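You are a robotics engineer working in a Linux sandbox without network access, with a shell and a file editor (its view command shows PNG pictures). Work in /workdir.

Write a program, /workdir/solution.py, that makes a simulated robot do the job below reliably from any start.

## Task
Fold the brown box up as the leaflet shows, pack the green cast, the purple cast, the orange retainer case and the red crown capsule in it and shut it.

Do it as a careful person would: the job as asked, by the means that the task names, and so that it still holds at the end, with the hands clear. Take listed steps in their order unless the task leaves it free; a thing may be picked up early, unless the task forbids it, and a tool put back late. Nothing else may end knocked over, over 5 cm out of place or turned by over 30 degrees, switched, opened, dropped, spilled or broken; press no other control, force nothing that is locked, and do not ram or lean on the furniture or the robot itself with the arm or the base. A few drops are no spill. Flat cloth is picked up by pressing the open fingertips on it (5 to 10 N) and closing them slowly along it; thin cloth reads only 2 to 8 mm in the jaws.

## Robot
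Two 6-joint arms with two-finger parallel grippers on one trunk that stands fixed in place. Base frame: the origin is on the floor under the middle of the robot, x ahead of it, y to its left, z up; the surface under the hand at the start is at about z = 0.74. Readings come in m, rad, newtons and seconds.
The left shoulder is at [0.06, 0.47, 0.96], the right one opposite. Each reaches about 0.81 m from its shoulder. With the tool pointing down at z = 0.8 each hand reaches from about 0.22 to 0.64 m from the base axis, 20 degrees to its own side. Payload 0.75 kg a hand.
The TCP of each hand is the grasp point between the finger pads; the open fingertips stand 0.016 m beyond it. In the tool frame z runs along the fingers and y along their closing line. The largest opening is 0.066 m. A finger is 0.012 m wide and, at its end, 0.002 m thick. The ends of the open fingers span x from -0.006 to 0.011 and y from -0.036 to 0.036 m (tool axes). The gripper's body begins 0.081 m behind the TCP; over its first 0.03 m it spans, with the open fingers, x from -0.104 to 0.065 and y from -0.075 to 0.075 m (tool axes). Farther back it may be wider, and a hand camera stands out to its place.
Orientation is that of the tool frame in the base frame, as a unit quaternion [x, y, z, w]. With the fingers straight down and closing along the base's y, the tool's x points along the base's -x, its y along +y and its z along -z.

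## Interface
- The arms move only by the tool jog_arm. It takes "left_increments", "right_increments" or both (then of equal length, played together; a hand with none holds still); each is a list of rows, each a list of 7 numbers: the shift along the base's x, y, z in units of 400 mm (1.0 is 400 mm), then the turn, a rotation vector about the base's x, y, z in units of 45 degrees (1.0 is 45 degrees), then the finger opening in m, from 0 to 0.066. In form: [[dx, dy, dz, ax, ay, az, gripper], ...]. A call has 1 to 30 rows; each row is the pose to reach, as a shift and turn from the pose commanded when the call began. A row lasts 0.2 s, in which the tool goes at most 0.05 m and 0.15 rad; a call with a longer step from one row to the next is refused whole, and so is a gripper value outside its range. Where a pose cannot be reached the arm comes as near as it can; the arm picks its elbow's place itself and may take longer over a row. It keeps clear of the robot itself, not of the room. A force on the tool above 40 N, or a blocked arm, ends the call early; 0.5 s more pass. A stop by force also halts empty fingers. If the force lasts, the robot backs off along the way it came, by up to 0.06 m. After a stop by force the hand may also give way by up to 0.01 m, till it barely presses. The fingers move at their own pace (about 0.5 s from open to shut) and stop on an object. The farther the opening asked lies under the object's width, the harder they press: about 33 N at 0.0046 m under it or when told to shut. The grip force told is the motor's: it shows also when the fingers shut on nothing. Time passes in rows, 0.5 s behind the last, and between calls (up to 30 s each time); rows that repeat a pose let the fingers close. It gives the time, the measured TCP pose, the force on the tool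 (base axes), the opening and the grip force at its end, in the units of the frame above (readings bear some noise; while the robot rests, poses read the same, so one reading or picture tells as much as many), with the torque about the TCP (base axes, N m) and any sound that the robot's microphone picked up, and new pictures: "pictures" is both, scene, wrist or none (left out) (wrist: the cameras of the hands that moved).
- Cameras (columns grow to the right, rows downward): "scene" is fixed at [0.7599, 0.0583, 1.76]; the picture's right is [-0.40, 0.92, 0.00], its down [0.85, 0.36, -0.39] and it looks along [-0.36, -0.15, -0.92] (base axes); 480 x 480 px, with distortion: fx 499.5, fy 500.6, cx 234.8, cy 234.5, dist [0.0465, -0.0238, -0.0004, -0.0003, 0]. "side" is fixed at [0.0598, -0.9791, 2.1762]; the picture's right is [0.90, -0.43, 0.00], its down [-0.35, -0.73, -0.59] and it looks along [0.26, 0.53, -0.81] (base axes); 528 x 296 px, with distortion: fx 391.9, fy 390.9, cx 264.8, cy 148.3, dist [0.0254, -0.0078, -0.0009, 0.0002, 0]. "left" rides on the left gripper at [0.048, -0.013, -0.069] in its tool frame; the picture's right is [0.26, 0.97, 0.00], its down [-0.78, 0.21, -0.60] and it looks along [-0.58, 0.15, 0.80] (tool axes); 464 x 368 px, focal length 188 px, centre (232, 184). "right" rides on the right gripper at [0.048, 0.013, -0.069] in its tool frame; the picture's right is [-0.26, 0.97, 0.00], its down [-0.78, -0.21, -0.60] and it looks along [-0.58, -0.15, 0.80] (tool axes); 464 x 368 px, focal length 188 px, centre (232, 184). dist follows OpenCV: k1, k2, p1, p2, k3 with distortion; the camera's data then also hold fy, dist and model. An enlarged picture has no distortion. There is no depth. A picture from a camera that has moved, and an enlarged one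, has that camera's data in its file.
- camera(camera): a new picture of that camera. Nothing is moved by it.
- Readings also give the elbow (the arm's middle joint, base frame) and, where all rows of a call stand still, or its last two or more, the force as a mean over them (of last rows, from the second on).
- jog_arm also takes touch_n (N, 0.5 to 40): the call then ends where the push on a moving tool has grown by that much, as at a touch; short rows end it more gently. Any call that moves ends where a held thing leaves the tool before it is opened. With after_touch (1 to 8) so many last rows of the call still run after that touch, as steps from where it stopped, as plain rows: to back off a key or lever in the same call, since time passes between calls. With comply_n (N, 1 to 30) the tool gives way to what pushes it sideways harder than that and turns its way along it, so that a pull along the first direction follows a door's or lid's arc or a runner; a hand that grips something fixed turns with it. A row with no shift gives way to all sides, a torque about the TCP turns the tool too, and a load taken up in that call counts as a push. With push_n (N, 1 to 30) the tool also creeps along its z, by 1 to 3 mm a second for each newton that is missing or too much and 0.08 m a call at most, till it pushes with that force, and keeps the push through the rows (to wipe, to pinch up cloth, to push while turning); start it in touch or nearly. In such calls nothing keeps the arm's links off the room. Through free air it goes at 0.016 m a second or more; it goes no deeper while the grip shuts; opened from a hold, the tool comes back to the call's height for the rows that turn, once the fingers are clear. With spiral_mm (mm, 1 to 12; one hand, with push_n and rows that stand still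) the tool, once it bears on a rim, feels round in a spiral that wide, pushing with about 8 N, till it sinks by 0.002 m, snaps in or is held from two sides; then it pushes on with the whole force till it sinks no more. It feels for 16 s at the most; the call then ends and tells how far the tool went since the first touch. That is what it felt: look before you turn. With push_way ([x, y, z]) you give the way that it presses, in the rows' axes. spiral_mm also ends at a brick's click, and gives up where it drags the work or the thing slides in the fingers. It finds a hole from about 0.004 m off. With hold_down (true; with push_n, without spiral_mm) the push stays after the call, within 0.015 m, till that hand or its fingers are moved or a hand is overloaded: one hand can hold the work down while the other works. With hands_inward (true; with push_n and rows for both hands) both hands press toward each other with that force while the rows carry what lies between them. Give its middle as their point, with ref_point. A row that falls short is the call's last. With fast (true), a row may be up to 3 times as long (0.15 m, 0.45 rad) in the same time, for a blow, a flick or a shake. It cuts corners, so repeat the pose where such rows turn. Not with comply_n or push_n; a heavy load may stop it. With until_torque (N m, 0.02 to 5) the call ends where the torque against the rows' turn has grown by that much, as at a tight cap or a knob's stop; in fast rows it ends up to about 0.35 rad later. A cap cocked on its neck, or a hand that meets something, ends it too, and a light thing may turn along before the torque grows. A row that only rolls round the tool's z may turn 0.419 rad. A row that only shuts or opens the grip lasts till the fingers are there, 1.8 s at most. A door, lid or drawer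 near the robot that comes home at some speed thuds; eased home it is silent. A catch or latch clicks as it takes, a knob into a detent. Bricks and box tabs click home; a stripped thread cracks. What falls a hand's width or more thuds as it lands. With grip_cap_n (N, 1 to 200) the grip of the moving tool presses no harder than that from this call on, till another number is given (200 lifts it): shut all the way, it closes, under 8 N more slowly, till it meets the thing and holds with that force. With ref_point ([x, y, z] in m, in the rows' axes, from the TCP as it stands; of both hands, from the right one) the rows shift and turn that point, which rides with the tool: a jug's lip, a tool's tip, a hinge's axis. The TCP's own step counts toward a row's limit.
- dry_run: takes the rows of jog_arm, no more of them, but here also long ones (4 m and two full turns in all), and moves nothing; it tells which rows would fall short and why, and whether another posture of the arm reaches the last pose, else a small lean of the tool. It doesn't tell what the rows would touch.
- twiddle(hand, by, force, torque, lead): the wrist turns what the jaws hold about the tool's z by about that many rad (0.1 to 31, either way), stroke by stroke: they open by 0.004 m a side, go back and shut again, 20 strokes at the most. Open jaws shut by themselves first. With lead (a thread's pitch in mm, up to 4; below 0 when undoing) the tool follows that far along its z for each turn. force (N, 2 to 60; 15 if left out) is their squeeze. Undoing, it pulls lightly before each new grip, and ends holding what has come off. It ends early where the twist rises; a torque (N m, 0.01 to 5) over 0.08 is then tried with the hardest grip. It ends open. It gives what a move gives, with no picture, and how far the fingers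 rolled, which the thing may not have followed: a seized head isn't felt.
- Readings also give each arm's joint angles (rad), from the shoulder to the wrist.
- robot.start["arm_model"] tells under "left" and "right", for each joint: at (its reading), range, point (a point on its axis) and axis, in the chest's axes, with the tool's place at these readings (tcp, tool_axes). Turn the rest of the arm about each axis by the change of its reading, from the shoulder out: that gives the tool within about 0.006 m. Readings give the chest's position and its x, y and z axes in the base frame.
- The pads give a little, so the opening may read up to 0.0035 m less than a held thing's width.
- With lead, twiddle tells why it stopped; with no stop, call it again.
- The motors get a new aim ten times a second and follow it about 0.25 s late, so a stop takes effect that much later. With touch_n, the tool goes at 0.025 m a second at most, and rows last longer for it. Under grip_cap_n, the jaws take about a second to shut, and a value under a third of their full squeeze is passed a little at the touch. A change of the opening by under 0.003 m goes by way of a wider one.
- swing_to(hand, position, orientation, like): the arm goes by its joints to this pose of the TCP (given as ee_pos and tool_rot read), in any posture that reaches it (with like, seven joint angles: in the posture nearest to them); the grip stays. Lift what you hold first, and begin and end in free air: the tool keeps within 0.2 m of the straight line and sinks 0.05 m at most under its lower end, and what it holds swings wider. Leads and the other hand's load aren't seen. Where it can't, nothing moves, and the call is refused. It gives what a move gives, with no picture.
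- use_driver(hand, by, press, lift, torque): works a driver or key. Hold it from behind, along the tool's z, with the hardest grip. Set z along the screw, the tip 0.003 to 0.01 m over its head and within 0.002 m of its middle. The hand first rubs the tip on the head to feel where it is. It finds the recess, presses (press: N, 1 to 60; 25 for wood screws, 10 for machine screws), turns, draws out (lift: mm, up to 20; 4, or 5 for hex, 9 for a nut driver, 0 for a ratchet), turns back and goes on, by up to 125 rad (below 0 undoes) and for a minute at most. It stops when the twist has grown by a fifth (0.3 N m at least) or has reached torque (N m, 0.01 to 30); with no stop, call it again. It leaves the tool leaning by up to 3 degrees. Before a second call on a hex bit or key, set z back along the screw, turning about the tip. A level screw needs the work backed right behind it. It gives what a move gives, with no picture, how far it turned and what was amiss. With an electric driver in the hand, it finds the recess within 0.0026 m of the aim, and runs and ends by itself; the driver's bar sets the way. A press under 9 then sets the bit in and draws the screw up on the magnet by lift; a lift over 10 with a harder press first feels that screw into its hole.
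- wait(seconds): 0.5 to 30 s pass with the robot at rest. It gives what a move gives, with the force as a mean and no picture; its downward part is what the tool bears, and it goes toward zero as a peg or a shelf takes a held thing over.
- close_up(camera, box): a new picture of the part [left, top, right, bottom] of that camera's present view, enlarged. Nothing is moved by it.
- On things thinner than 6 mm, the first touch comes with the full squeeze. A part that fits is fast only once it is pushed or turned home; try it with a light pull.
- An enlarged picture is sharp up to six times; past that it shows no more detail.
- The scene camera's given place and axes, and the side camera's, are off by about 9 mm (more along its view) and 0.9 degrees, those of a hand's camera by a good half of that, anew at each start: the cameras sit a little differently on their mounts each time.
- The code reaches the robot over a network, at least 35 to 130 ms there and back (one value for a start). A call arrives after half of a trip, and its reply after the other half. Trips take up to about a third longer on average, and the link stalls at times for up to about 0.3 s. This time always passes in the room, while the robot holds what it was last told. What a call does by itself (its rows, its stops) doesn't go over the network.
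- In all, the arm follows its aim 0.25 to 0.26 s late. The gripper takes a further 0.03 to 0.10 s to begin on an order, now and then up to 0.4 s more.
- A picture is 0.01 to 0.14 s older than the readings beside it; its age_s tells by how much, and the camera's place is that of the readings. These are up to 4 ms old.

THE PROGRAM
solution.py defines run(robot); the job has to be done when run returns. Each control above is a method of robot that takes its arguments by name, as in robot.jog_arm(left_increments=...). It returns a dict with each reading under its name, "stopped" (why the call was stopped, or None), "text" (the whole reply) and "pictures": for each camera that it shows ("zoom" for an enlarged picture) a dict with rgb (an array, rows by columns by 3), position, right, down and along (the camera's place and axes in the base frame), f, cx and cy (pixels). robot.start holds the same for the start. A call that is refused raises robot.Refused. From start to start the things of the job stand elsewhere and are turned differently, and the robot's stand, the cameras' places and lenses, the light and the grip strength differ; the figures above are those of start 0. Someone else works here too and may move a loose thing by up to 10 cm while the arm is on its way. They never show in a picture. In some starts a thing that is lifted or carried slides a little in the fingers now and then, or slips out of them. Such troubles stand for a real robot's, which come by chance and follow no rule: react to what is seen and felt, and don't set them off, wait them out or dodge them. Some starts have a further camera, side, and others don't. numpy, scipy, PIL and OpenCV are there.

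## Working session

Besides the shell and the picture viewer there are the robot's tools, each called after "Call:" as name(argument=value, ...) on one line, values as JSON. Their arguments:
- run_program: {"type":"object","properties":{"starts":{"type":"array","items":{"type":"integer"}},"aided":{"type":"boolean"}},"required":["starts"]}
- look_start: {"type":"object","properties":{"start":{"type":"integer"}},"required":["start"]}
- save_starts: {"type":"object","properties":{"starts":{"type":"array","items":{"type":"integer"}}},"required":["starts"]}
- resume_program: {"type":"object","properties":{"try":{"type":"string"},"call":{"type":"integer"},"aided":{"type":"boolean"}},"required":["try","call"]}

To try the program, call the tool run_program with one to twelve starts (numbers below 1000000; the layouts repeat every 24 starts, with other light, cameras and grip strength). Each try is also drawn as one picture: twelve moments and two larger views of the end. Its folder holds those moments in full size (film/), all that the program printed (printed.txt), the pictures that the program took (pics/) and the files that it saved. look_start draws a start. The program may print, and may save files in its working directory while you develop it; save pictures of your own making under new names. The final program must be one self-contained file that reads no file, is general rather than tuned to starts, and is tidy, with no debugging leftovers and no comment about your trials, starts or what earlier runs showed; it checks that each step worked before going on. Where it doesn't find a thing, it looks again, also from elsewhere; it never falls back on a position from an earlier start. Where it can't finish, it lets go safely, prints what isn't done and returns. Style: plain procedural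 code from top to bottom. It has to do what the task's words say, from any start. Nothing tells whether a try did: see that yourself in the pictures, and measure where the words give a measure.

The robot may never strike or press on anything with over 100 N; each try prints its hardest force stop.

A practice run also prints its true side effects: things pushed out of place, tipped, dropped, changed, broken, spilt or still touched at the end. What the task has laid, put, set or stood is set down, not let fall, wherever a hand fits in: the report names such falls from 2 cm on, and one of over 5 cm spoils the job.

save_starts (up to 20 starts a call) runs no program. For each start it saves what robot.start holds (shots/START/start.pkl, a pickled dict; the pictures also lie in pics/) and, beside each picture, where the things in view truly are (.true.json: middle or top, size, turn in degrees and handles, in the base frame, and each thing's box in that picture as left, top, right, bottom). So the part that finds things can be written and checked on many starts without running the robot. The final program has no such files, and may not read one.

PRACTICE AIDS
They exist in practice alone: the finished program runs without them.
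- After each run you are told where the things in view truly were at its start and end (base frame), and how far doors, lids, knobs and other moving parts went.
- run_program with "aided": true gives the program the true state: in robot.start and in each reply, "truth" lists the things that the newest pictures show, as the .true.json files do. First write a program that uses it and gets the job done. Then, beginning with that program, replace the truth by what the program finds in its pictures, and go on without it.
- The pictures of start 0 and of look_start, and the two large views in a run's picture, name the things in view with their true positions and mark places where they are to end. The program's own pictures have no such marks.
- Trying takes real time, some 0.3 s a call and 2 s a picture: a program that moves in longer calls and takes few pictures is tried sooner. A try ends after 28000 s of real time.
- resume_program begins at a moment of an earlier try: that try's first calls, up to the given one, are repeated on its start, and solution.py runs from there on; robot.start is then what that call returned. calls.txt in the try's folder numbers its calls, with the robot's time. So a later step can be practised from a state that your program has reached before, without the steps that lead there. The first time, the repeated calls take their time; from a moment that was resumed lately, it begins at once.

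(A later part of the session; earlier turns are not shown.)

```bash
cd /workdir && ls runs/079_start148 runs/079_start148/film; ls runs/079_start148/pics | tail -8; cat dev/mont.py
```

```text
runs/079_start148:
calls.txt
film
film.png
pics
printed.txt
solution.py

runs/079_start148/film:
00_0s.png
01_35s.png
02_88s.png
03_124s.png
04_189s.png
05_260s.png
06_383s.png
07_510s.png
08_642s.png
09_757s.png
10_850s.png
11_954s.png
431_zoom.json
431_zoom.png
435_zoom.json
435_zoom.png
455_zoom.json
455_zoom.png
458_right.json
458_right.png
import sys,cv2,numpy as np,glob
# mont.py out cols scale files...
cols=int(sys.argv[1]);h=int(sys.argv[2]);ims=[]
for f in sys.argv[3:]:
    im=cv2.imread(f);im=(255*(im/255.)**0.8).astype('u1');s=h/im.shape[0];im=cv2.resize(im,None,fx=s,fy=s,interpolation=cv2.INTER_AREA if s<1 else cv2.INTER_CUBIC)
    cv2.putText(im,f.split('/')[-1][:-4],(3,14),0,0.5,(0,255,255),1);ims.append(im)
W=max(i.shape[1] for i in ims);ims=[np.pad(i[:h],((0,h-min(h,i.shape[0])),(0,W-i.shape[1]),(0,0))) for i in ims]
while len(ims)%cols: ims.append(ims[0]*0)
cv2.imwrite('/workdir/tmp/a.png',np.vstack([np.hstack(ims[i:i+cols]) for i in range(0,len(ims),cols)]))
```

View /workdir/runs/079_start156/film.png

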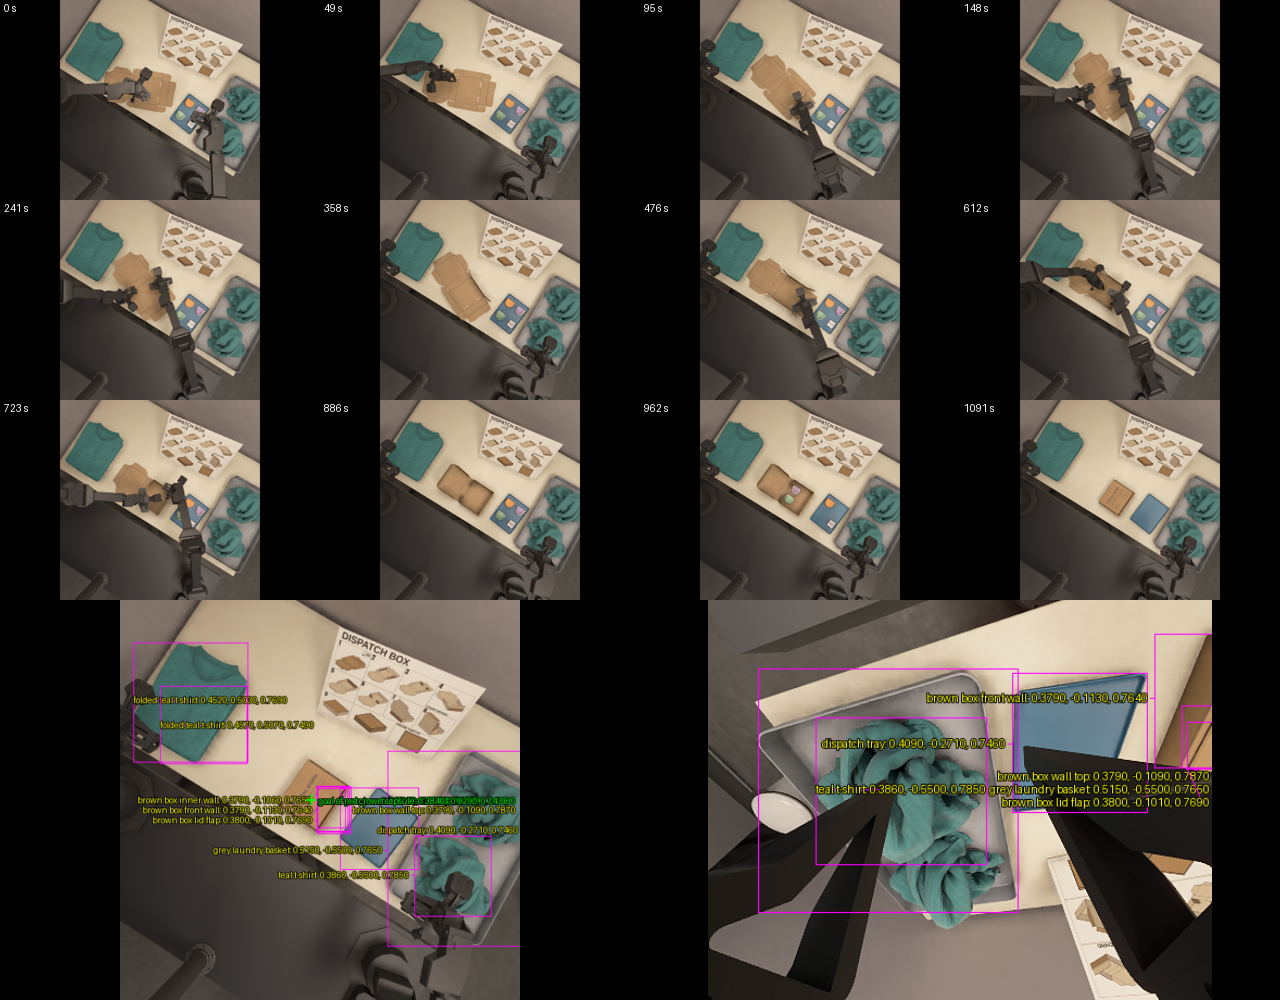

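```bash
cd /workdir && python3 dev/mont.py 4 320 $(for s in $(seq 148 159); do ls runs/079_start$s/pics/*_zoom.png | tail -1; done) && cp tmp/a.png tmp/z.png && python3 dev/mont.py 4 280 $(for s in $(seq 148 159); do ls runs/079_start$s/pics/*_right.png | tail -1; done) && cp tmp/a.png tmp/r.png; cmp solution.py runs/079_start148/solution.py && echo same
```

```text
same
```

View /workdir/tmp/z.png

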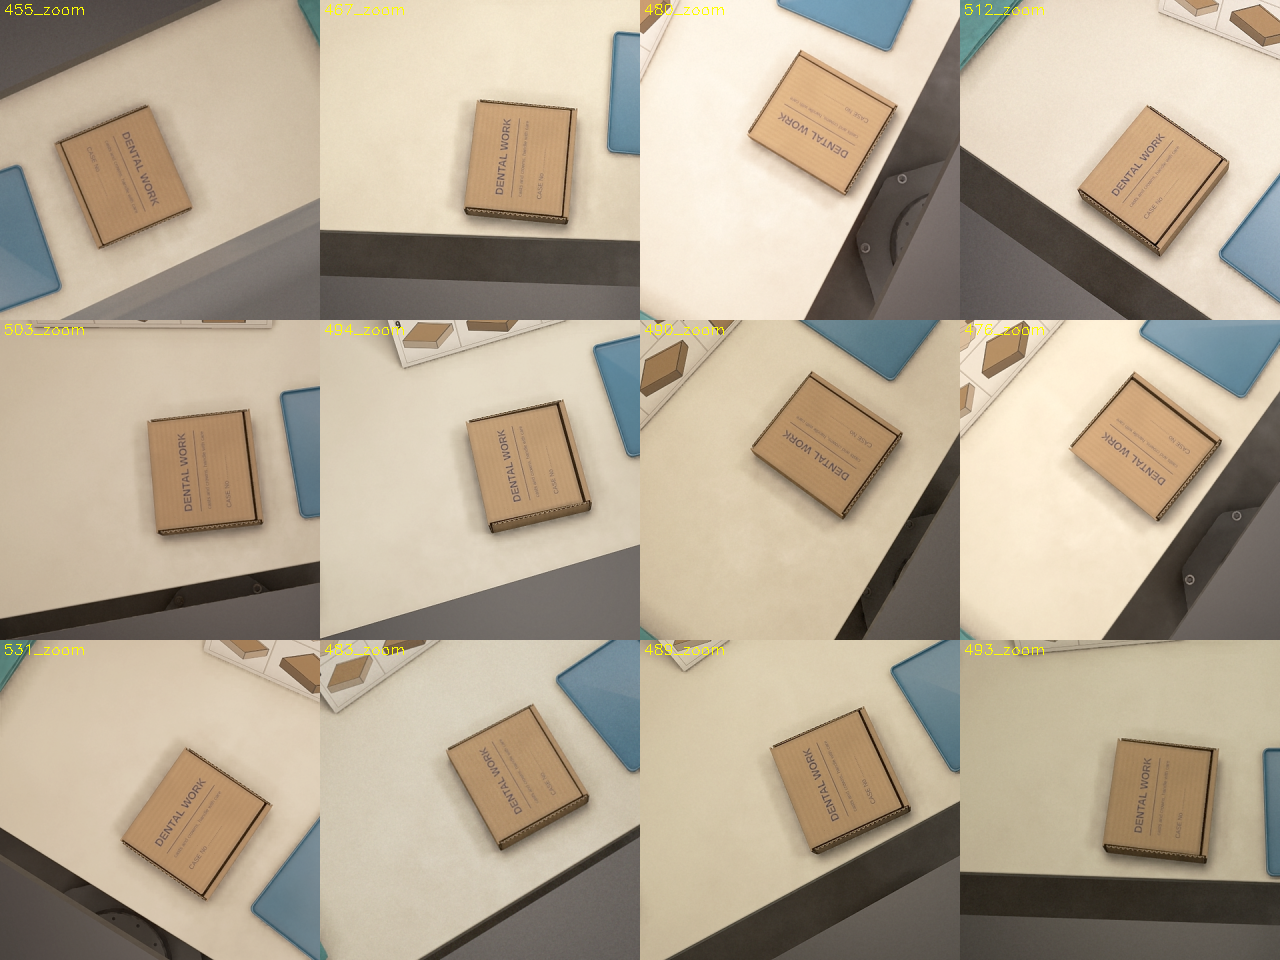

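View /workdir/tmp/r.png

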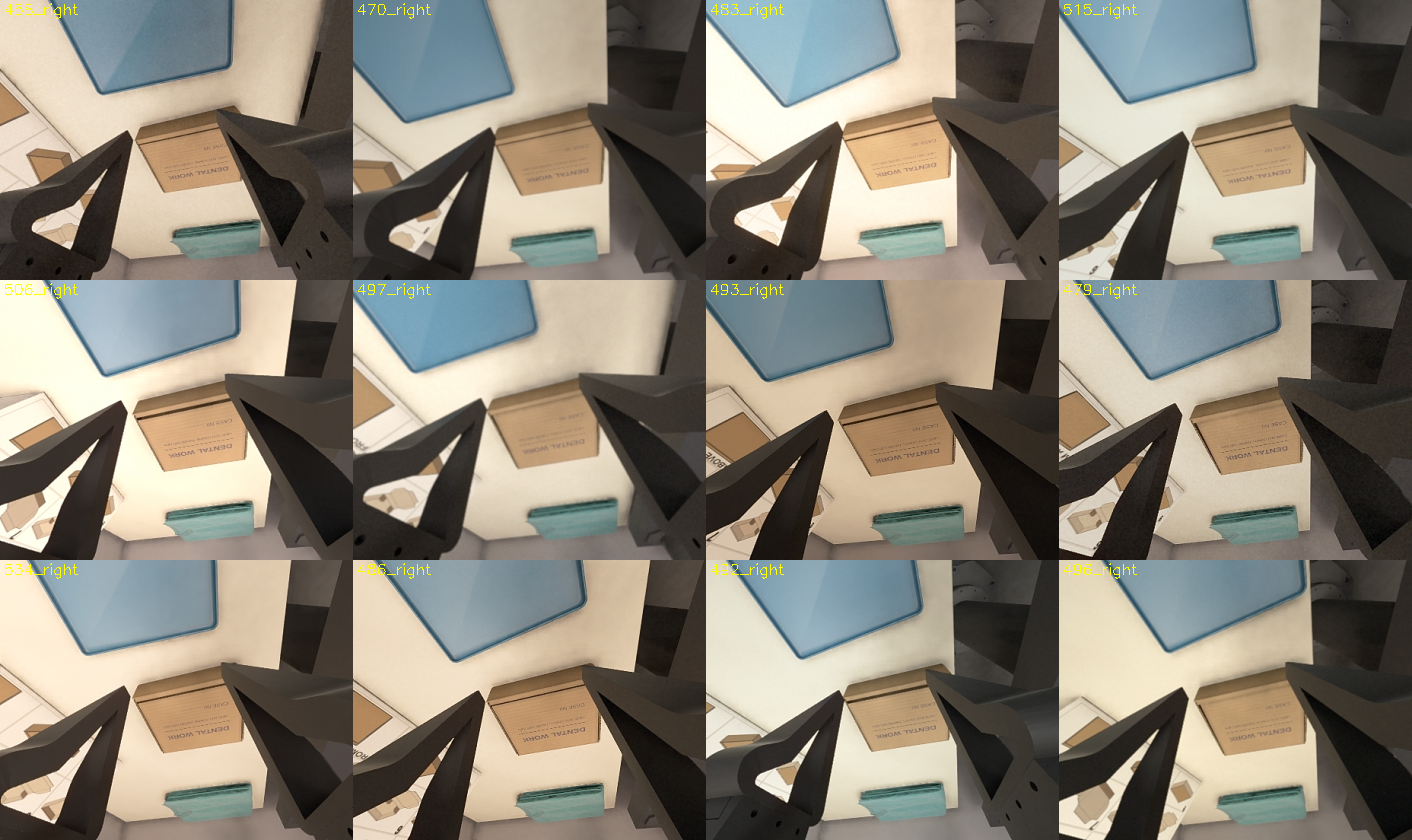

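Call:
run_program(starts=[129,136,139])

```text
start 129: the program ran to its end; ended at 966 s after 412 calls; force stops 0; side effects: none; picture: runs/080_start129/film.png
truly, at the start (base frame, m): brown box middle [0.432, 0.002, 0.741], turned -16.0 degrees; green cast middle [0.5, -0.329, 0.758], turned 88.0 degrees; brown box inside top [0.433, 0.004, 0.743], turned -16.0 degrees; purple cast middle [0.4, -0.242, 0.758], turned 88.0 degrees; orange retainer case middle [0.397, -0.328, 0.757], turned 88.0 degrees; red crown capsule middle [0.501, -0.24, 0.755], turned 88.0 degrees; brown box left side middle [0.323, 0.034, 0.741], turned to 0.0 degrees (shut 90.0, open 0.0); brown box left front ear middle [0.293, -0.069, 0.741], turned to -0.0 degrees (shut 90.0, open 0.0); dispatch tray middle [0.449, -0.285, 0.746], turned 88.0 degrees; teal t-shirt middle [0.336, -0.55, 0.785], its own corners (two of the hem, then the upper outer ends) [[0.38, -0.414, 0.746], [0.354, -0.55, 0.745], [0.259, -0.464, 0.747], [0.415, -0.48, 0.745]], the middle of its top edge [0.327, -0.69, 0.753], 13% lying open; grey laundry basket middle [0.465, -0.55, 0.765], turned -90.0 degrees; teal t-shirt middle [0.586, -0.55, 0.785], its own corners (two of the hem, then the upper outer ends) [[0.61, -0.41, 0.746], [0.604, -0.548, 0.745], [0.498, -0.476, 0.747], [0.654, -0.471, 0.745]], the middle of its top edge [0.596, -0.69, 0.753], 13% lying open; brown box front wall middle [0.403, -0.098, 0.741], turned to -0.0 degrees (shut 90.0, open 0.0); brown box left back ear middle [0.352, 0.133, 0.741], turned to 0.0 degrees (shut 90.0, open 0.0); brown box wall top middle [0.396, -0.123, 0.741], turned to -0.0 degrees (shut 90.0, open 0.0); brown box inner wall middle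 [0.389, -0.147, 0.741], turned to 0.0 degrees (shut 90.0, open 0.0)
truly, at the end (base frame, m): brown box middle [0.373, -0.03, 0.741], turned -3.0 degrees; green cast middle [0.335, 0.008, 0.757], turned 88.0 degrees; brown box inside top [0.373, -0.028, 0.743], turned -3.0 degrees; purple cast middle [0.412, 0.008, 0.757], turned 87.0 degrees; orange retainer case middle [0.332, -0.059, 0.756], turned 88.0 degrees; red crown capsule middle [0.407, -0.061, 0.754], turned 87.0 degrees; teal t-shirt middle [0.336, -0.55, 0.785], its own corners (two of the hem, then the upper outer ends) [[0.38, -0.414, 0.746], [0.354, -0.55, 0.745], [0.259, -0.464, 0.747], [0.415, -0.48, 0.745]], the middle of its top edge [0.327, -0.69, 0.753], 13% lying open; folded teal t-shirt middle [0.402, 0.503, 0.769], turned -89.0 degrees; folded teal t-shirt middle [0.407, 0.507, 0.749], turned -91.0 degrees; dispatch tray middle [0.449, -0.285, 0.746], turned 88.0 degrees; grey laundry basket middle [0.465, -0.55, 0.765], turned -90.0 degrees; brown box wall top middle [0.368, -0.109, 0.786], turned to 93.7 degrees (shut 90.0, open 0.0); brown box left front ear middle [0.305, -0.105, 0.764], turned to 89.6 degrees (shut 90.0, open 0.0); brown box front wall middle [0.368, -0.112, 0.764], turned to 89.4 degrees (shut 90.0, open 0.0); brown box inner wall middle [0.369, -0.105, 0.764], turned to 85.4 degrees (shut 90.0, open 0.0); brown box lid flap middle [0.369, -0.1, 0.77], turned to 87.0 degrees (shut 90.0, open 0.0)
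truly, parts that move: brown box left side turns from 90 (shut) to 0 (open) degrees: 0 at the start, -0.1 to 150.4 on the way, 89.8 at the end; brown box left front ear turns from 90 (shut) to 0 (open) degrees: -0 at the start, -43.4 to 137.6 on the way, 89.6 at the end; brown box front wall turns from 90 (shut) to 0 (open) degrees: -0 at the start, -0.1 to 90.7 on the way, 89.4 at the end; brown box left back ear turns from 90 (shut) to 0 (open) degrees: 0 at the start, -43.4 to 136.9 on the way, 89.4 at the end; brown box wall top turns from 90 (shut) to 0 (open) degrees: -0 at the start, -0 to 97.6 on the way, 93.7 at the end; brown box inner wall turns from 90 (shut) to 0 (open) degrees: 0 at the start, 0 to 109.9 on the way, 85.4 at the end; brown box left lid wing turns from 90 (shut) to 0 (open) degrees: 0 at the start, -0.3 to 142.9 on the way, 87.6 at the end; brown box lid flap turns from 90 (shut) to 0 (open) degrees: 0 at the start, -26.8 to 132.7 on the way, 87 at the end
The box is packed and shut.

start 136: the program ran to its end; ended at 896 s after 366 calls; force stops 0; side effects: none; picture: runs/080_start136/film.png
truly, at the start (base frame, m): brown box middle [0.446, 0.021, 0.741], turned 9.0 degrees; green cast middle [0.51, -0.312, 0.758], turned 91.0 degrees; brown box inside top [0.446, 0.023, 0.743], turned 9.0 degrees; purple cast middle [0.408, -0.229, 0.758], turned 91.0 degrees; orange retainer case middle [0.407, -0.315, 0.757], turned 91.0 degrees; red crown capsule middle [0.508, -0.223, 0.755], turned 91.0 degrees; brown box left side middle [0.333, 0.003, 0.741], turned to 0.0 degrees (shut 90.0, open 0.0); brown box left back ear middle [0.317, 0.105, 0.741], turned to 0.0 degrees (shut 90.0, open 0.0); brown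 box left front ear middle [0.35, -0.102, 0.741], turned to -0.0 degrees (shut 90.0, open 0.0); brown box back wall middle [0.429, 0.124, 0.741], turned to -0.0 degrees (shut 90.0, open 0.0); brown box front wall middle [0.462, -0.082, 0.741], turned to -0.0 degrees (shut 90.0, open 0.0); dispatch tray middle [0.458, -0.27, 0.746], turned 91.0 degrees; brown box wall top middle [0.466, -0.107, 0.741], turned to -0.0 degrees (shut 90.0, open 0.0); brown box left lid wing middle [0.31, 0.208, 0.741], turned to 0.0 degrees (shut 90.0, open 0.0); brown box inner wall middle [0.471, -0.132, 0.741], turned to 0.0 degrees (shut 90.0, open 0.0); teal t-shirt middle [0.486, -0.55, 0.785], its own corners (two of the hem, then the upper outer ends) [[0.53, -0.414, 0.746], [0.505, -0.55, 0.745], [0.409, -0.464, 0.747], [0.565, -0.48, 0.745]], the middle of its top edge [0.477, -0.689, 0.753], 13% lying open
truly, at the end (base frame, m): brown box middle [0.418, 0.052, 0.741], turned -24.0 degrees; green cast middle [0.51, -0.312, 0.758], turned 91.0 degrees; brown box inside top [0.419, 0.053, 0.743], turned -24.0 degrees; purple cast middle [0.408, -0.229, 0.758], turned 91.0 degrees; orange retainer case middle [0.407, -0.315, 0.757], turned 91.0 degrees; red crown capsule middle [0.508, -0.223, 0.755], turned 91.0 degrees; brown box left lid wing middle [0.405, 0.283, 0.742], turned to 0.3 degrees (shut 90.0, open 0.0); brown box left back ear middle [0.36, 0.191, 0.755], turned to -0.5 degrees (shut 90.0, open 0.0); teal t-shirt middle [0.486, -0.55, 0.785], its own corners (two of the hem, then the upper outer ends) [[0.53, -0.414, 0.746], [0.505, -0.55, 0.745], [0.409, -0.464, 0.747], [0.565, -0.48, 0.745]], the middle of its top edge [0.477, -0.689, 0.753], 13% lying open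; folded teal t-shirt middle [0.552, 0.503, 0.769], turned -89.0 degrees; folded teal t-shirt middle [0.557, 0.507, 0.749], turned -91.0 degrees; dispatch tray middle [0.458, -0.27, 0.746], turned 91.0 degrees; brown box lid flap middle [0.537, 0.325, 0.742], turned to 0.1 degrees (shut 90.0, open 0.0); brown box lid middle [0.499, 0.238, 0.742], turned to -0.2 degrees (shut 90.0, open 0.0); brown box left side middle [0.318, 0.096, 0.756], turned to 39.0 degrees (shut 90.0, open 0.0); brown box back wall middle [0.46, 0.147, 0.742], turned to 0.2 degrees (shut 90.0, open 0.0)
truly, parts that move: brown box left side turns from 90 (shut) to 0 (open) degrees: 0 at the start, -0.1 to 73.1 on the way, 39 at the end; brown box left back ear turns from 90 (shut) to 0 (open) degrees: 0 at the start, -0.6 to 0.1 on the way, -0.5 at the end; brown box left front ear turns from 90 (shut) to 0 (open) degrees: -0 at the start, -0.6 to 0.1 on the way, -0.5 at the end; brown box back wall turns from 90 (shut) to 0 (open) degrees: -0 at the start, -0.1 to 13.2 on the way, 0.2 at the end; brown box front wall turns from 90 (shut) to 0 (open) degrees: -0 at the start, -0.1 to 1.7 on the way, 0.1 at the end; brown box wall top turns from 90 (shut) to 0 (open) degrees: -0 at the start, -0 to 0.7 on the way, 0.3 at the end; brown box left lid wing turns from 90 (shut) to 0 (open) degrees: 0 at the start, 0 to 0.5 on the way, 0.3 at the end; brown box inner wall turns from 90 (shut) to 0 (open) degrees: 0 at the start, 0 to 0 on the way, -0 at the end
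Trying to crease the sides: the left hand has no hold of the card.
Trying to crease the sides: the left hand has no hold of the card.
Trying to fold up the far side: the far side does not stand.
Trying to fold up the far side: the far side does not stand.
Trying to fold up the far side: the far side does not stand.
Trying to fold up the far side: the far side does not stand.
Trying to fold up the far side: the far side does not stand.
Trying to fold up the far side: the far side does not stand.
Trying to fold up the far side: the far side does not stand.
Not done: fold up the far side, fold up the near side, turn in the far front ear, turn in the near front ear, raise the front wall, roll the inner wall over, turn in the far back ear, turn in the near back ear, raise the back wall, fold the far wing, fold the near wing, fold the flap, pack the green cast, pack the purple cast, pack the orange retainer case, pack the red crown capsule, shut the lid.

start 139: the program ran to its end; ended at 978 s after 434 calls; force stops 0; side effects: none; picture: runs/080_start139/film.png
truly, at the start (base frame, m): brown box middle [0.395, 0.032, 0.741], turned -20.0 degrees; green cast middle [0.391, -0.236, 0.758], turned -90.0 degrees; brown box inside top [0.395, 0.034, 0.743], turned -20.0 degrees; purple cast middle [0.494, -0.32, 0.758], turned -90.0 degrees; orange retainer case middle [0.495, -0.234, 0.757], turned -90.0 degrees; red crown capsule middle [0.393, -0.325, 0.755], turned -90.0 degrees; dispatch tray middle [0.443, -0.278, 0.746], turned -90.0 degrees; teal t-shirt middle [0.436, -0.55, 0.785], its own corners (two of the hem, then the upper outer ends) [[0.48, -0.414, 0.746], [0.454, -0.55, 0.745], [0.359, -0.464, 0.747], [0.515, -0.48, 0.745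]], the middle of its top edge [0.427, -0.69, 0.753], 13% lying open; brown box left side middle [0.287, 0.071, 0.741], turned to 0.0 degrees (shut 90.0, open 0.0); brown box left front ear middle [0.251, -0.029, 0.741], turned to -0.0 degrees (shut 90.0, open 0.0); brown box front wall middle [0.359, -0.066, 0.741], turned to -0.0 degrees (shut 90.0, open 0.0); brown box left back ear middle [0.323, 0.168, 0.741], turned to 0.0 degrees (shut 90.0, open 0.0); brown box wall top middle [0.35, -0.09, 0.741], turned to -0.0 degrees (shut 90.0, open 0.0); brown box inner wall middle [0.342, -0.114, 0.741], turned to 0.0 degrees (shut 90.0, open 0.0); grey laundry basket middle [0.565, -0.55, 0.765], turned -90.0 degrees; brown box back wall middle [0.43, 0.13, 0.741], turned to -0.0 degrees (shut 90.0, open 0.0)
truly, at the end (base frame, m): brown box middle [0.385, -0.022, 0.741], turned -2.0 degrees; green cast middle [0.347, 0.02, 0.757], turned -93.0 degrees; brown box inside top [0.385, -0.021, 0.743], turned -2.0 degrees; purple cast middle [0.425, 0.019, 0.757], turned -90.0 degrees; orange retainer case middle [0.347, -0.053, 0.756], turned -93.0 degrees; red crown capsule middle [0.421, -0.054, 0.754], turned -92.0 degrees; teal t-shirt middle [0.436, -0.55, 0.785], its own corners (two of the hem, then the upper outer ends) [[0.48, -0.414, 0.746], [0.454, -0.55, 0.745], [0.359, -0.464, 0.747], [0.515, -0.48, 0.745]], the middle of its top edge [0.427, -0.69, 0.753], 13% lying open; folded teal t-shirt middle [0.502, 0.503, 0.769], turned -89.0 degrees; folded teal t-shirt middle [0.507, 0.507, 0.749], turned -91.0 degrees; dispatch tray middle [0.443, -0.278, 0.746], turned -90.0 degrees; brown box wall top middle [0.382, -0.101, 0.786], turned to 90.7 degrees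 (shut 90.0, open 0.0); brown box left front ear middle [0.319, -0.098, 0.764], turned to 89.6 degrees (shut 90.0, open 0.0); brown box front wall middle [0.382, -0.104, 0.764], turned to 89.3 degrees (shut 90.0, open 0.0); grey laundry basket middle [0.565, -0.55, 0.765], turned -90.0 degrees; brown box inner wall middle [0.382, -0.097, 0.764], turned to 88.4 degrees (shut 90.0, open 0.0); brown box lid flap middle [0.383, -0.092, 0.77], turned to 87.2 degrees (shut 90.0, open 0.0)
truly, parts that move: brown box left side turns from 90 (shut) to 0 (open) degrees: 0 at the start, -0.1 to 148.4 on the way, 89.4 at the end; brown box left front ear turns from 90 (shut) to 0 (open) degrees: -0 at the start, -35.6 to 138.1 on the way, 89.6 at the end; brown box front wall turns from 90 (shut) to 0 (open) degrees: -0 at the start, -0.1 to 91 on the way, 89.3 at the end; brown box left back ear turns from 90 (shut) to 0 (open) degrees: 0 at the start, -35.5 to 137.6 on the way, 89.3 at the end; brown box wall top turns from 90 (shut) to 0 (open) degrees: -0 at the start, -0 to 97.1 on the way, 90.7 at the end; brown box inner wall turns from 90 (shut) to 0 (open) degrees: 0 at the start, 0 to 110.5 on the way, 88.4 at the end; brown box back wall turns from 90 (shut) to 0 (open) degrees: -0 at the start, -1.3 to 90.6 on the way, 87.1 at the end; brown box left lid wing turns from 90 (shut) to 0 (open) degrees: 0 at the start, 0 to 144.9 on the way, 87.5 at the end
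The box is packed and shut.
```

```bash
cd /workdir && cat src/a_arm.py src/b_box.py
```

```text
"""Fold a flat mailer blank into a box, pack four dental items in it and shut it.

A model of the box's panels is fitted to the pictures; the same fit calibrates the arms and the cameras.
Each fold is made with one hand while the other holds the box, and is bent past its angle, as card springs back.
"""
import itertools

import cv2
import numpy as np
from scipy.optimize import least_squares
from scipy.spatial.transform import Rotation

HANDS = ("left", "right")
OPEN = 0.066
TABLE = 0.74
UP = np.array([0.0, 0.0, 1.0])

# What the program knows at present: the robot, its last reply, both arms and the box.
now = {}


class Trouble(Exception):
    """A step has not worked."""


def check(condition, complaint):
    if not condition:
        raise Trouble(complaint)


# ---------------------------------------------------------------- arm geometry
# A pose is (point, axes). The point of a hand is midway between the ends of its fingers.

SHOULDER = {"left": np.array([0.06, 0.47, 0.96]), "right": np.array([0.06, -0.47, 0.96])}
UPPER, CRANK, FORE, WRIST = np.hypot(0.06, 0.3), np.arctan2(0.06, 0.3), 0.3, 0.2
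TIP = np.array([0.003, 0.0, 0.016])
REACH = 0.597
STIFFNESS = np.array([170.0, 170.0, 250.0, 80.0, 80.0, 20.0])
FRICTION = np.array([0.003, 0.020, 0.008, 0.003, 0.004, 0.003])


def rx(degrees):
    c, s = np.cos(np.radians(degrees)), np.sin(np.radians(degrees))
    return np.array([[1, 0, 0], [0, c, -s], [0, s, c]])


def ry(degrees):
    c, s = np.cos(np.radians(degrees)), np.sin(np.radians(degrees))
    return np.array([[c, 0, s], [0, 1, 0], [-s, 0, c]])


def rz(degrees):
    c, s = np.cos(np.radians(degrees)), np.sin(np.radians(degrees))
    return np.array([[c, -s, 0], [s, c, 0], [0, 0, 1]])


def turn(vector):
    return Rotation.from_rotvec(vector).as_matrix()


def turn_between(first, second):
    return Rotation.from_matrix(second @ first.T).as_rotvec()


def aim(heading, tilt, roll):
    """Tool axes: pointing down, leant by tilt towards heading, closing line turned by roll."""
    return rz(heading) @ ry(-tilt) @ rz(roll - heading) @ np.diag([-1.0, 1.0, -1.0])


def forward(hand, q):
    """The pose at the angles of the six joints that are used: waist, shoulder, elbow and the wrist's three."""
    d = np.degrees(q)
    waist = rz(d[0])
    fore = waist @ ry(d[1] + d[2])
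    axes = fore @ rz(d[3]) @ ry(d[4]) @ rz(d[5])
    wrist = SHOULDER[hand] + UPPER * (waist @ ry(d[1]))[:, 2] + FORE * fore[:, 2]
    return wrist + axes @ (TIP + WRIST * UP), axes


def wrist_offset(hand, pose):
    """The way from the shoulder to the middle of the wrist."""
    return pose[0] - pose[1] @ (TIP + WRIST * UP) - SHOULDER[hand]


def inverse(hand, pose):
    """The joint angles for a pose."""
    w = wrist_offset(hand, pose)
    elbow = np.arccos(np.clip((w @ w - UPPER ** 2 - FORE ** 2) / (2 * UPPER * FORE), -1, 0.9995))
    waist = np.arctan2(w[1], w[0])
    lift = np.arctan2(np.hypot(w[0], w[1]), w[2])
    lift -= np.arctan2(FORE * np.sin(elbow), UPPER + FORE * np.cos(elbow))
    m = (rz(np.degrees(waist)) @ ry(np.degrees(lift + elbow))).T @ pose[1]
    return np.array([waist, lift, elbow, np.arctan2(m[1, 2], m[0, 2]),
                     np.arccos(np.clip(m[2, 2], -1, 1)), np.arctan2(m[2, 1], -m[2, 0])])


def reachable(hand, pose, margin=0.0):
    q = inverse(hand, pose)
    return (np.linalg.norm(wrist_offset(hand, pose)) < REACH - margin
            and q[1] < 1.39 and q[4] < 2.17 - 5 * margin and abs(q[5]) < 3.0)


def jacobian(hand, q):
    point = forward(hand, q)[0]
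    return np.stack([(forward(hand, q + 1e-5 * e)[0] - point) / 1e-5 for e in np.eye(6)], 1)


def sag(q):
    """How far each joint hangs beyond its command."""
    return np.array([0, 0.010 + 0.022 * np.sin(q[1]), 0.007, 0, 0, 0])


# ---------------------------------------------------------------- motion

def read_pose(hand):
    axes = Rotation.from_quat(now["reply"][hand + "_tool_rot"]).as_matrix()
    return np.array(now["reply"][hand + "_ee_pos"]) + axes @ TIP, axes


def read_joints(hand):
    return inverse(hand, read_pose(hand))


def where(hand):
    """The hand's pose with the calibrated joint offsets taken into account."""
    return forward(hand, read_joints(hand) + now[hand]["offset"])


def between(start, end, step=0.035, count=None):
    """Evenly spaced poses after start, up to and with end."""
    spin = turn_between(start[1], end[1])
    length = max(np.linalg.norm(end[0] - start[0]) / step, np.linalg.norm(spin) / min(0.11, 8 * step))
    count = count or max(1, int(np.ceil(length)))
    return [(start[0] + (end[0] - start[0]) * t, turn(spin * t) @ start[1])
            for t in np.arange(1, count + 1) / count]


def through(hand, poses, step=0.035):
    """Rows from where the hand is through the given poses."""
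    path, last = [], where(hand)
    for pose in poses:
        path += between(last, pose, step)
        last = pose
    return path


def commands(hand, path, force):
    """Poses to command so that the soft, sticky joints follow the path and exert the force."""
    wanted = np.array([read_joints(hand)] + [inverse(hand, pose) - now[hand]["offset"] for pose in path])
    way, anchor, result = np.zeros(6), wanted[0].copy(), []
    for i, q in enumerate(wanted[1:]):
        moved = np.abs(q - anchor) > 0.0015
        way[moved], anchor[moved] = np.sign(q - anchor)[moved], q[moved]
        torque = jacobian(hand, q).T @ force[i]
        sense = way if way.any() else np.sign(torque) * (np.abs(torque) > 0.5)
        result.append(forward(hand, q - sag(q) + FRICTION * sense + torque / STIFFNESS))
    return result


def send(orders, grips, **options):
    """Play commanded poses, in as many calls as they need; tells whether they ran to their end."""
    rows = {hand: [now[hand]["command"]] for hand in orders}
    widths = {hand: [] for hand in orders}
    for i in range(max(map(len, orders.values()))):
        goals = {hand: poses[min(i, len(poses) - 1)] for hand, poses in orders.items()}
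        count = 1 + int(max(max(np.linalg.norm(goal[0] - rows[hand][-1][0]) / 0.046,
                                np.linalg.norm(turn_between(rows[hand][-1][1], goal[1])) / 0.14)
                            for hand, goal in goals.items()))
        for hand, goal in goals.items():
            rows[hand] += between(rows[hand][-1], goal, count=count)
            widths[hand] += [grips[hand][min(i, len(grips[hand]) - 1)]] * count
    for first in range(0, max(map(len, widths.values())), 30):
        arguments = {}
        for hand in orders:
            origin, axes = now[hand]["command"]
            part = list(zip(rows[hand][first + 1:first + 31], widths[hand][first:]))
            arguments[hand + "_increments"] = [
                np.r_[(p - r @ TIP - origin + axes @ TIP) / 0.4,
                      turn_between(axes, r) / (np.pi / 4), width].tolist() for (p, r), width in part]
            now[hand]["command"], now[hand]["grip"] = part[-1]
        now["reply"] = now["robot"].jog_arm(**arguments, **options)
        stopped = now["reply"]["stopped"] or ""
        if stopped or "out of reach" in now["reply"]["text"]:
            for hand in HANDS if "force" in stopped else orders:
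                q = read_joints(hand)
                share = 1 if "force" in stopped else 0.4
                now[hand].update(command=forward(hand, q - share * sag(q)), sure=False)
            return False
    return True


def follow(paths, grips=None, forces=None, rest=0, **options):
    """Move one hand or both along paths of poses; tells whether they came through."""
    orders, widths = {}, {}
    for hand, path in paths.items():
        check(all(reachable(hand, pose, -0.004) for pose in path), "a pose is out of the %s hand's reach" % hand)
        force = np.broadcast_to((forces or {}).get(hand, np.zeros(3)), (len(path), 3))
        orders[hand] = commands(hand, path, force)
        orders[hand] += orders[hand][-1:] * rest
        widths[hand] = np.atleast_1d((grips or {}).get(hand, now[hand]["grip"])).tolist()
    if send(orders, widths, **options):
        return True
    # A stop takes the load off both hands, so the one that holds the box has to press again.
    stopped = now["reply"]["stopped"] or ""
    for hand in HANDS:
        if now[hand]["press"]:
            ease(hand, -now[hand]["press"] * (0.75 if hand in stopped else 1) * UP)
    return False


def move(hand, poses, step=0.035, width=None, force=None, **options):
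    """Move one hand in straight lines through the poses."""
    return follow({hand: through(hand, poses, step)}, None if width is None else {hand: width},
                  None if force is None else {hand: force}, **options)


def ease(hand, force):
    """Stay in place with just this force, so that the joints' friction holds the hand."""
    q = read_joints(hand)
    order = forward(hand, q - sag(q) + jacobian(hand, q).T @ force / STIFFNESS)
    send({hand: [order] * 2}, {hand: [now[hand]["grip"]]})


def grip(hand, width, cap=200):
    """Open or shut the fingers where the hand is; gives the opening that they come to."""
    send({hand: [now[hand]["command"]] * 2}, {hand: [width]}, grip_cap_n=cap)
    return opening(hand)


def opening(hand):
    return now["reply"][hand + "_gripper_width"]


def pause(seconds):
    now["reply"] = now["robot"].wait(seconds=seconds)


def swing(hand, pose):
    """Go by the joints to a pose in free air; this also makes the commanded pose known."""
    q = inverse(hand, pose)
    like = np.r_[q[0], q[1] - CRANK, 0, q[2] + CRANK, q[3:]]
    like[[0, 4, 6]] *= 1 if hand == "right" else -1
    now["reply"] = now["robot"].swing_to(
        hand=hand, position=(pose[0] - pose[1] @ TIP).tolist(),
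        orientation=Rotation.from_matrix(pose[1]).as_quat().tolist(), like=like.tolist())
    now[hand].update(command=pose, sure=True)


def park_pose(hand):
    side = 1 if hand == "left" else -1
    return np.array([0.27, 0.42 * side, 0.98]), aim(0, 0, 0)


def begin(robot):
    """Note the state of the robot at the start."""
    now.update(robot=robot, reply=robot.start, angles={}, box=np.array([0.4, 0.0, 0.0]),
               scene={"picture": dict(robot.start["pictures"]["scene"], camera="scene")})
    for hand in HANDS:
        point, axes = read_pose(hand)
        lens, lens_axes = given_pose(robot.start["pictures"][hand])
        now[hand] = {"command": (point, axes), "sure": False, "grip": min(opening(hand), OPEN), "press": 0,
                     "lens": (axes.T @ (lens - point), axes.T @ lens_axes)}
    forget_calibration()


def forget_calibration():
    for camera in HANDS + ("scene",):
        now[camera].update(offset=np.zeros(6), mount=np.zeros(6))

# ---------------------------------------------------------------- the box
# Box axes: x across the base, y from the front wall to the lid, z up from the table.
# The near side is at -x and the far side at +x. Angles are 0 when flat and 90 when shut.

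CARD = 0.003
PANELS = {}
SIDES = {-1: "near", 1: "far"}


def add_panel(name, parent, pivot, axis, corners):
    """A convex piece of card; pivot and corners are millimetres on the flat blank."""
    corners = cv2.convexHull(np.array(corners, "f4"))[:, 0].astype(float) / 1000
    points, tangents, normals, limits = [], [], [-UP, UP], [0, CARD]
    for a, b in zip(corners, np.roll(corners, -1, 0)):
        length = np.linalg.norm(b - a)
        along = (b - a) / length
        normals.append([along[1], -along[0], 0])
        limits.append(along[1] * a[0] - along[0] * a[1])
        for s in np.arange(0.003, length - 0.002, 0.004) if length > 0.009 else []:
            points += [[*(a + along * s), 0], [*(a + along * s), CARD]]
            tangents += [[*along, 0]] * 2
    PANELS[name] = {"parent": parent, "pivot": np.r_[np.array(pivot) / 1000, CARD / 2], "axis": np.r_[axis, 0],
                    "corners": corners, "points": np.reshape(points, (-1, 3)),
                    "tangents": np.reshape(tangents, (-1, 3)), "normals": np.array(normals), "limits": np.array(limits)}


def both(corners):
    """The corners with their mirror images."""
    return corners + [(-x, y) for x, y in corners]


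add_panel("base", None, (0, 0), (1, 0), both([(91.5, 81.6), (91.5, -81.6)]))
add_panel("front wall", "base", (0, -81.6), (-1, 0), both([(93, -81.6), (93, -126.5)]))
add_panel("wall top", "front wall", (0, -126.5), (-1, 0), both([(89.2, -126.5), (89.2, -133.3)]))
add_panel("inner wall", "wall top", (0, -133.3), (-1, 0), both([(89.2, -133.3), (86, -177)]))
add_panel("back wall", "base", (0, 81.6), (1, 0), both([(92, 81.6), (92, 126.5)]))
add_panel("lid", "back wall", (0, 126.5), (1, 0), both([(87.8, 126.5), (87.8, 281)]))
add_panel("flap", "lid", (0, 280.3), (1, 0), both([(82.8, 280.3), (70.9, 318.2)]))
for sign, word in SIDES.items():
    for title, holder, hinge, way, shape in (
            ("side", "base", (91.5, 0), (0, -sign), [(91.5, 79.4), (136.7, 79.4), (136.7, -79.4), (91.5, -79.4)]),
            ("front ear", word + " side", (0, -78.2), (-1, 0),
             [(94.7, -78.2), (135, -78.2), (135, -117.5), (124.9, -137.4), (94.7, -137.4)]),
            ("back ear", word + " side", (0, 78.2), (1, 0),
             [(94.8, 78.2), (135, 78.2), (135, 111.2), (124.9, 131), (94.8, 131)]),
            ("wing", "lid", (86.7, 0), (0, -sign),
             [(86.7, 133), (94.8, 135.4), (102.1, 139.7), (110, 148.3), (117, 159.4), (124.4, 173.8),
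              (124.4, 260), (86.7, 275)]),
            ("tab", "inner wall", (0, -177), (-1, 0), [(32.8, -177), (34.6, -180), (66.3, -180), (67.9, -177)])):
        add_panel(word + " " + title, holder, (sign * hinge[0], hinge[1]), way, [(sign * x, y) for x, y in shape])


def box_pose(place=None):
    x, y, yaw = now["box"] if place is None else place
    return np.array([x, y, TABLE]), rz(np.degrees(yaw))


def at(x, y, z):
    """A point given in box axes, in the base frame."""
    origin, axes = box_pose()
    return origin + axes @ np.array([x, y, z])


def panel_poses(place=None, angles=None):
    """For each panel, the pose that carries its points on the flat blank to where they are."""
    angles = {**now["angles"], **(angles or {})}
    poses = {None: box_pose(place)}
    for name, panel in PANELS.items():
        origin, axes = poses[panel["parent"]]
        bent = axes @ turn(np.radians(angles.get(name, 0)) * panel["axis"])
        poses[name] = origin + (axes - bent) @ panel["pivot"], bent
    del poses[None]
    return poses


def cast_rays(poses, eye, targets):
    """How far along its way to each target a ray meets the box (1 is at the target), and on which face."""
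    nearest, faces = np.full(len(targets), np.inf), np.full(len(targets), -1)
    for i, (name, (origin, axes)) in enumerate(poses.items()):
        normals = PANELS[name]["normals"] @ axes.T
        speed = (targets - eye) @ normals.T
        share = (PANELS[name]["limits"] - normals @ (eye - origin)) / np.where(speed == 0, 1e-12, speed)
        entries = np.where(speed < 0, share, 0)
        enter, leave = entries.max(1), np.where(speed >= 0, share, np.inf).min(1)
        hit = (enter < leave) & (enter < nearest)
        nearest[hit], faces[hit] = enter[hit], 16 * i + entries.argmax(1)[hit]
    return nearest, faces


def edge_points(poses, key="points"):
    """Samples along all edges of all panels, or the edges' directions there."""
    return np.vstack([PANELS[name][key] @ axes.T + origin * (key == "points")
                      for name, (origin, axes) in poses.items()])
```

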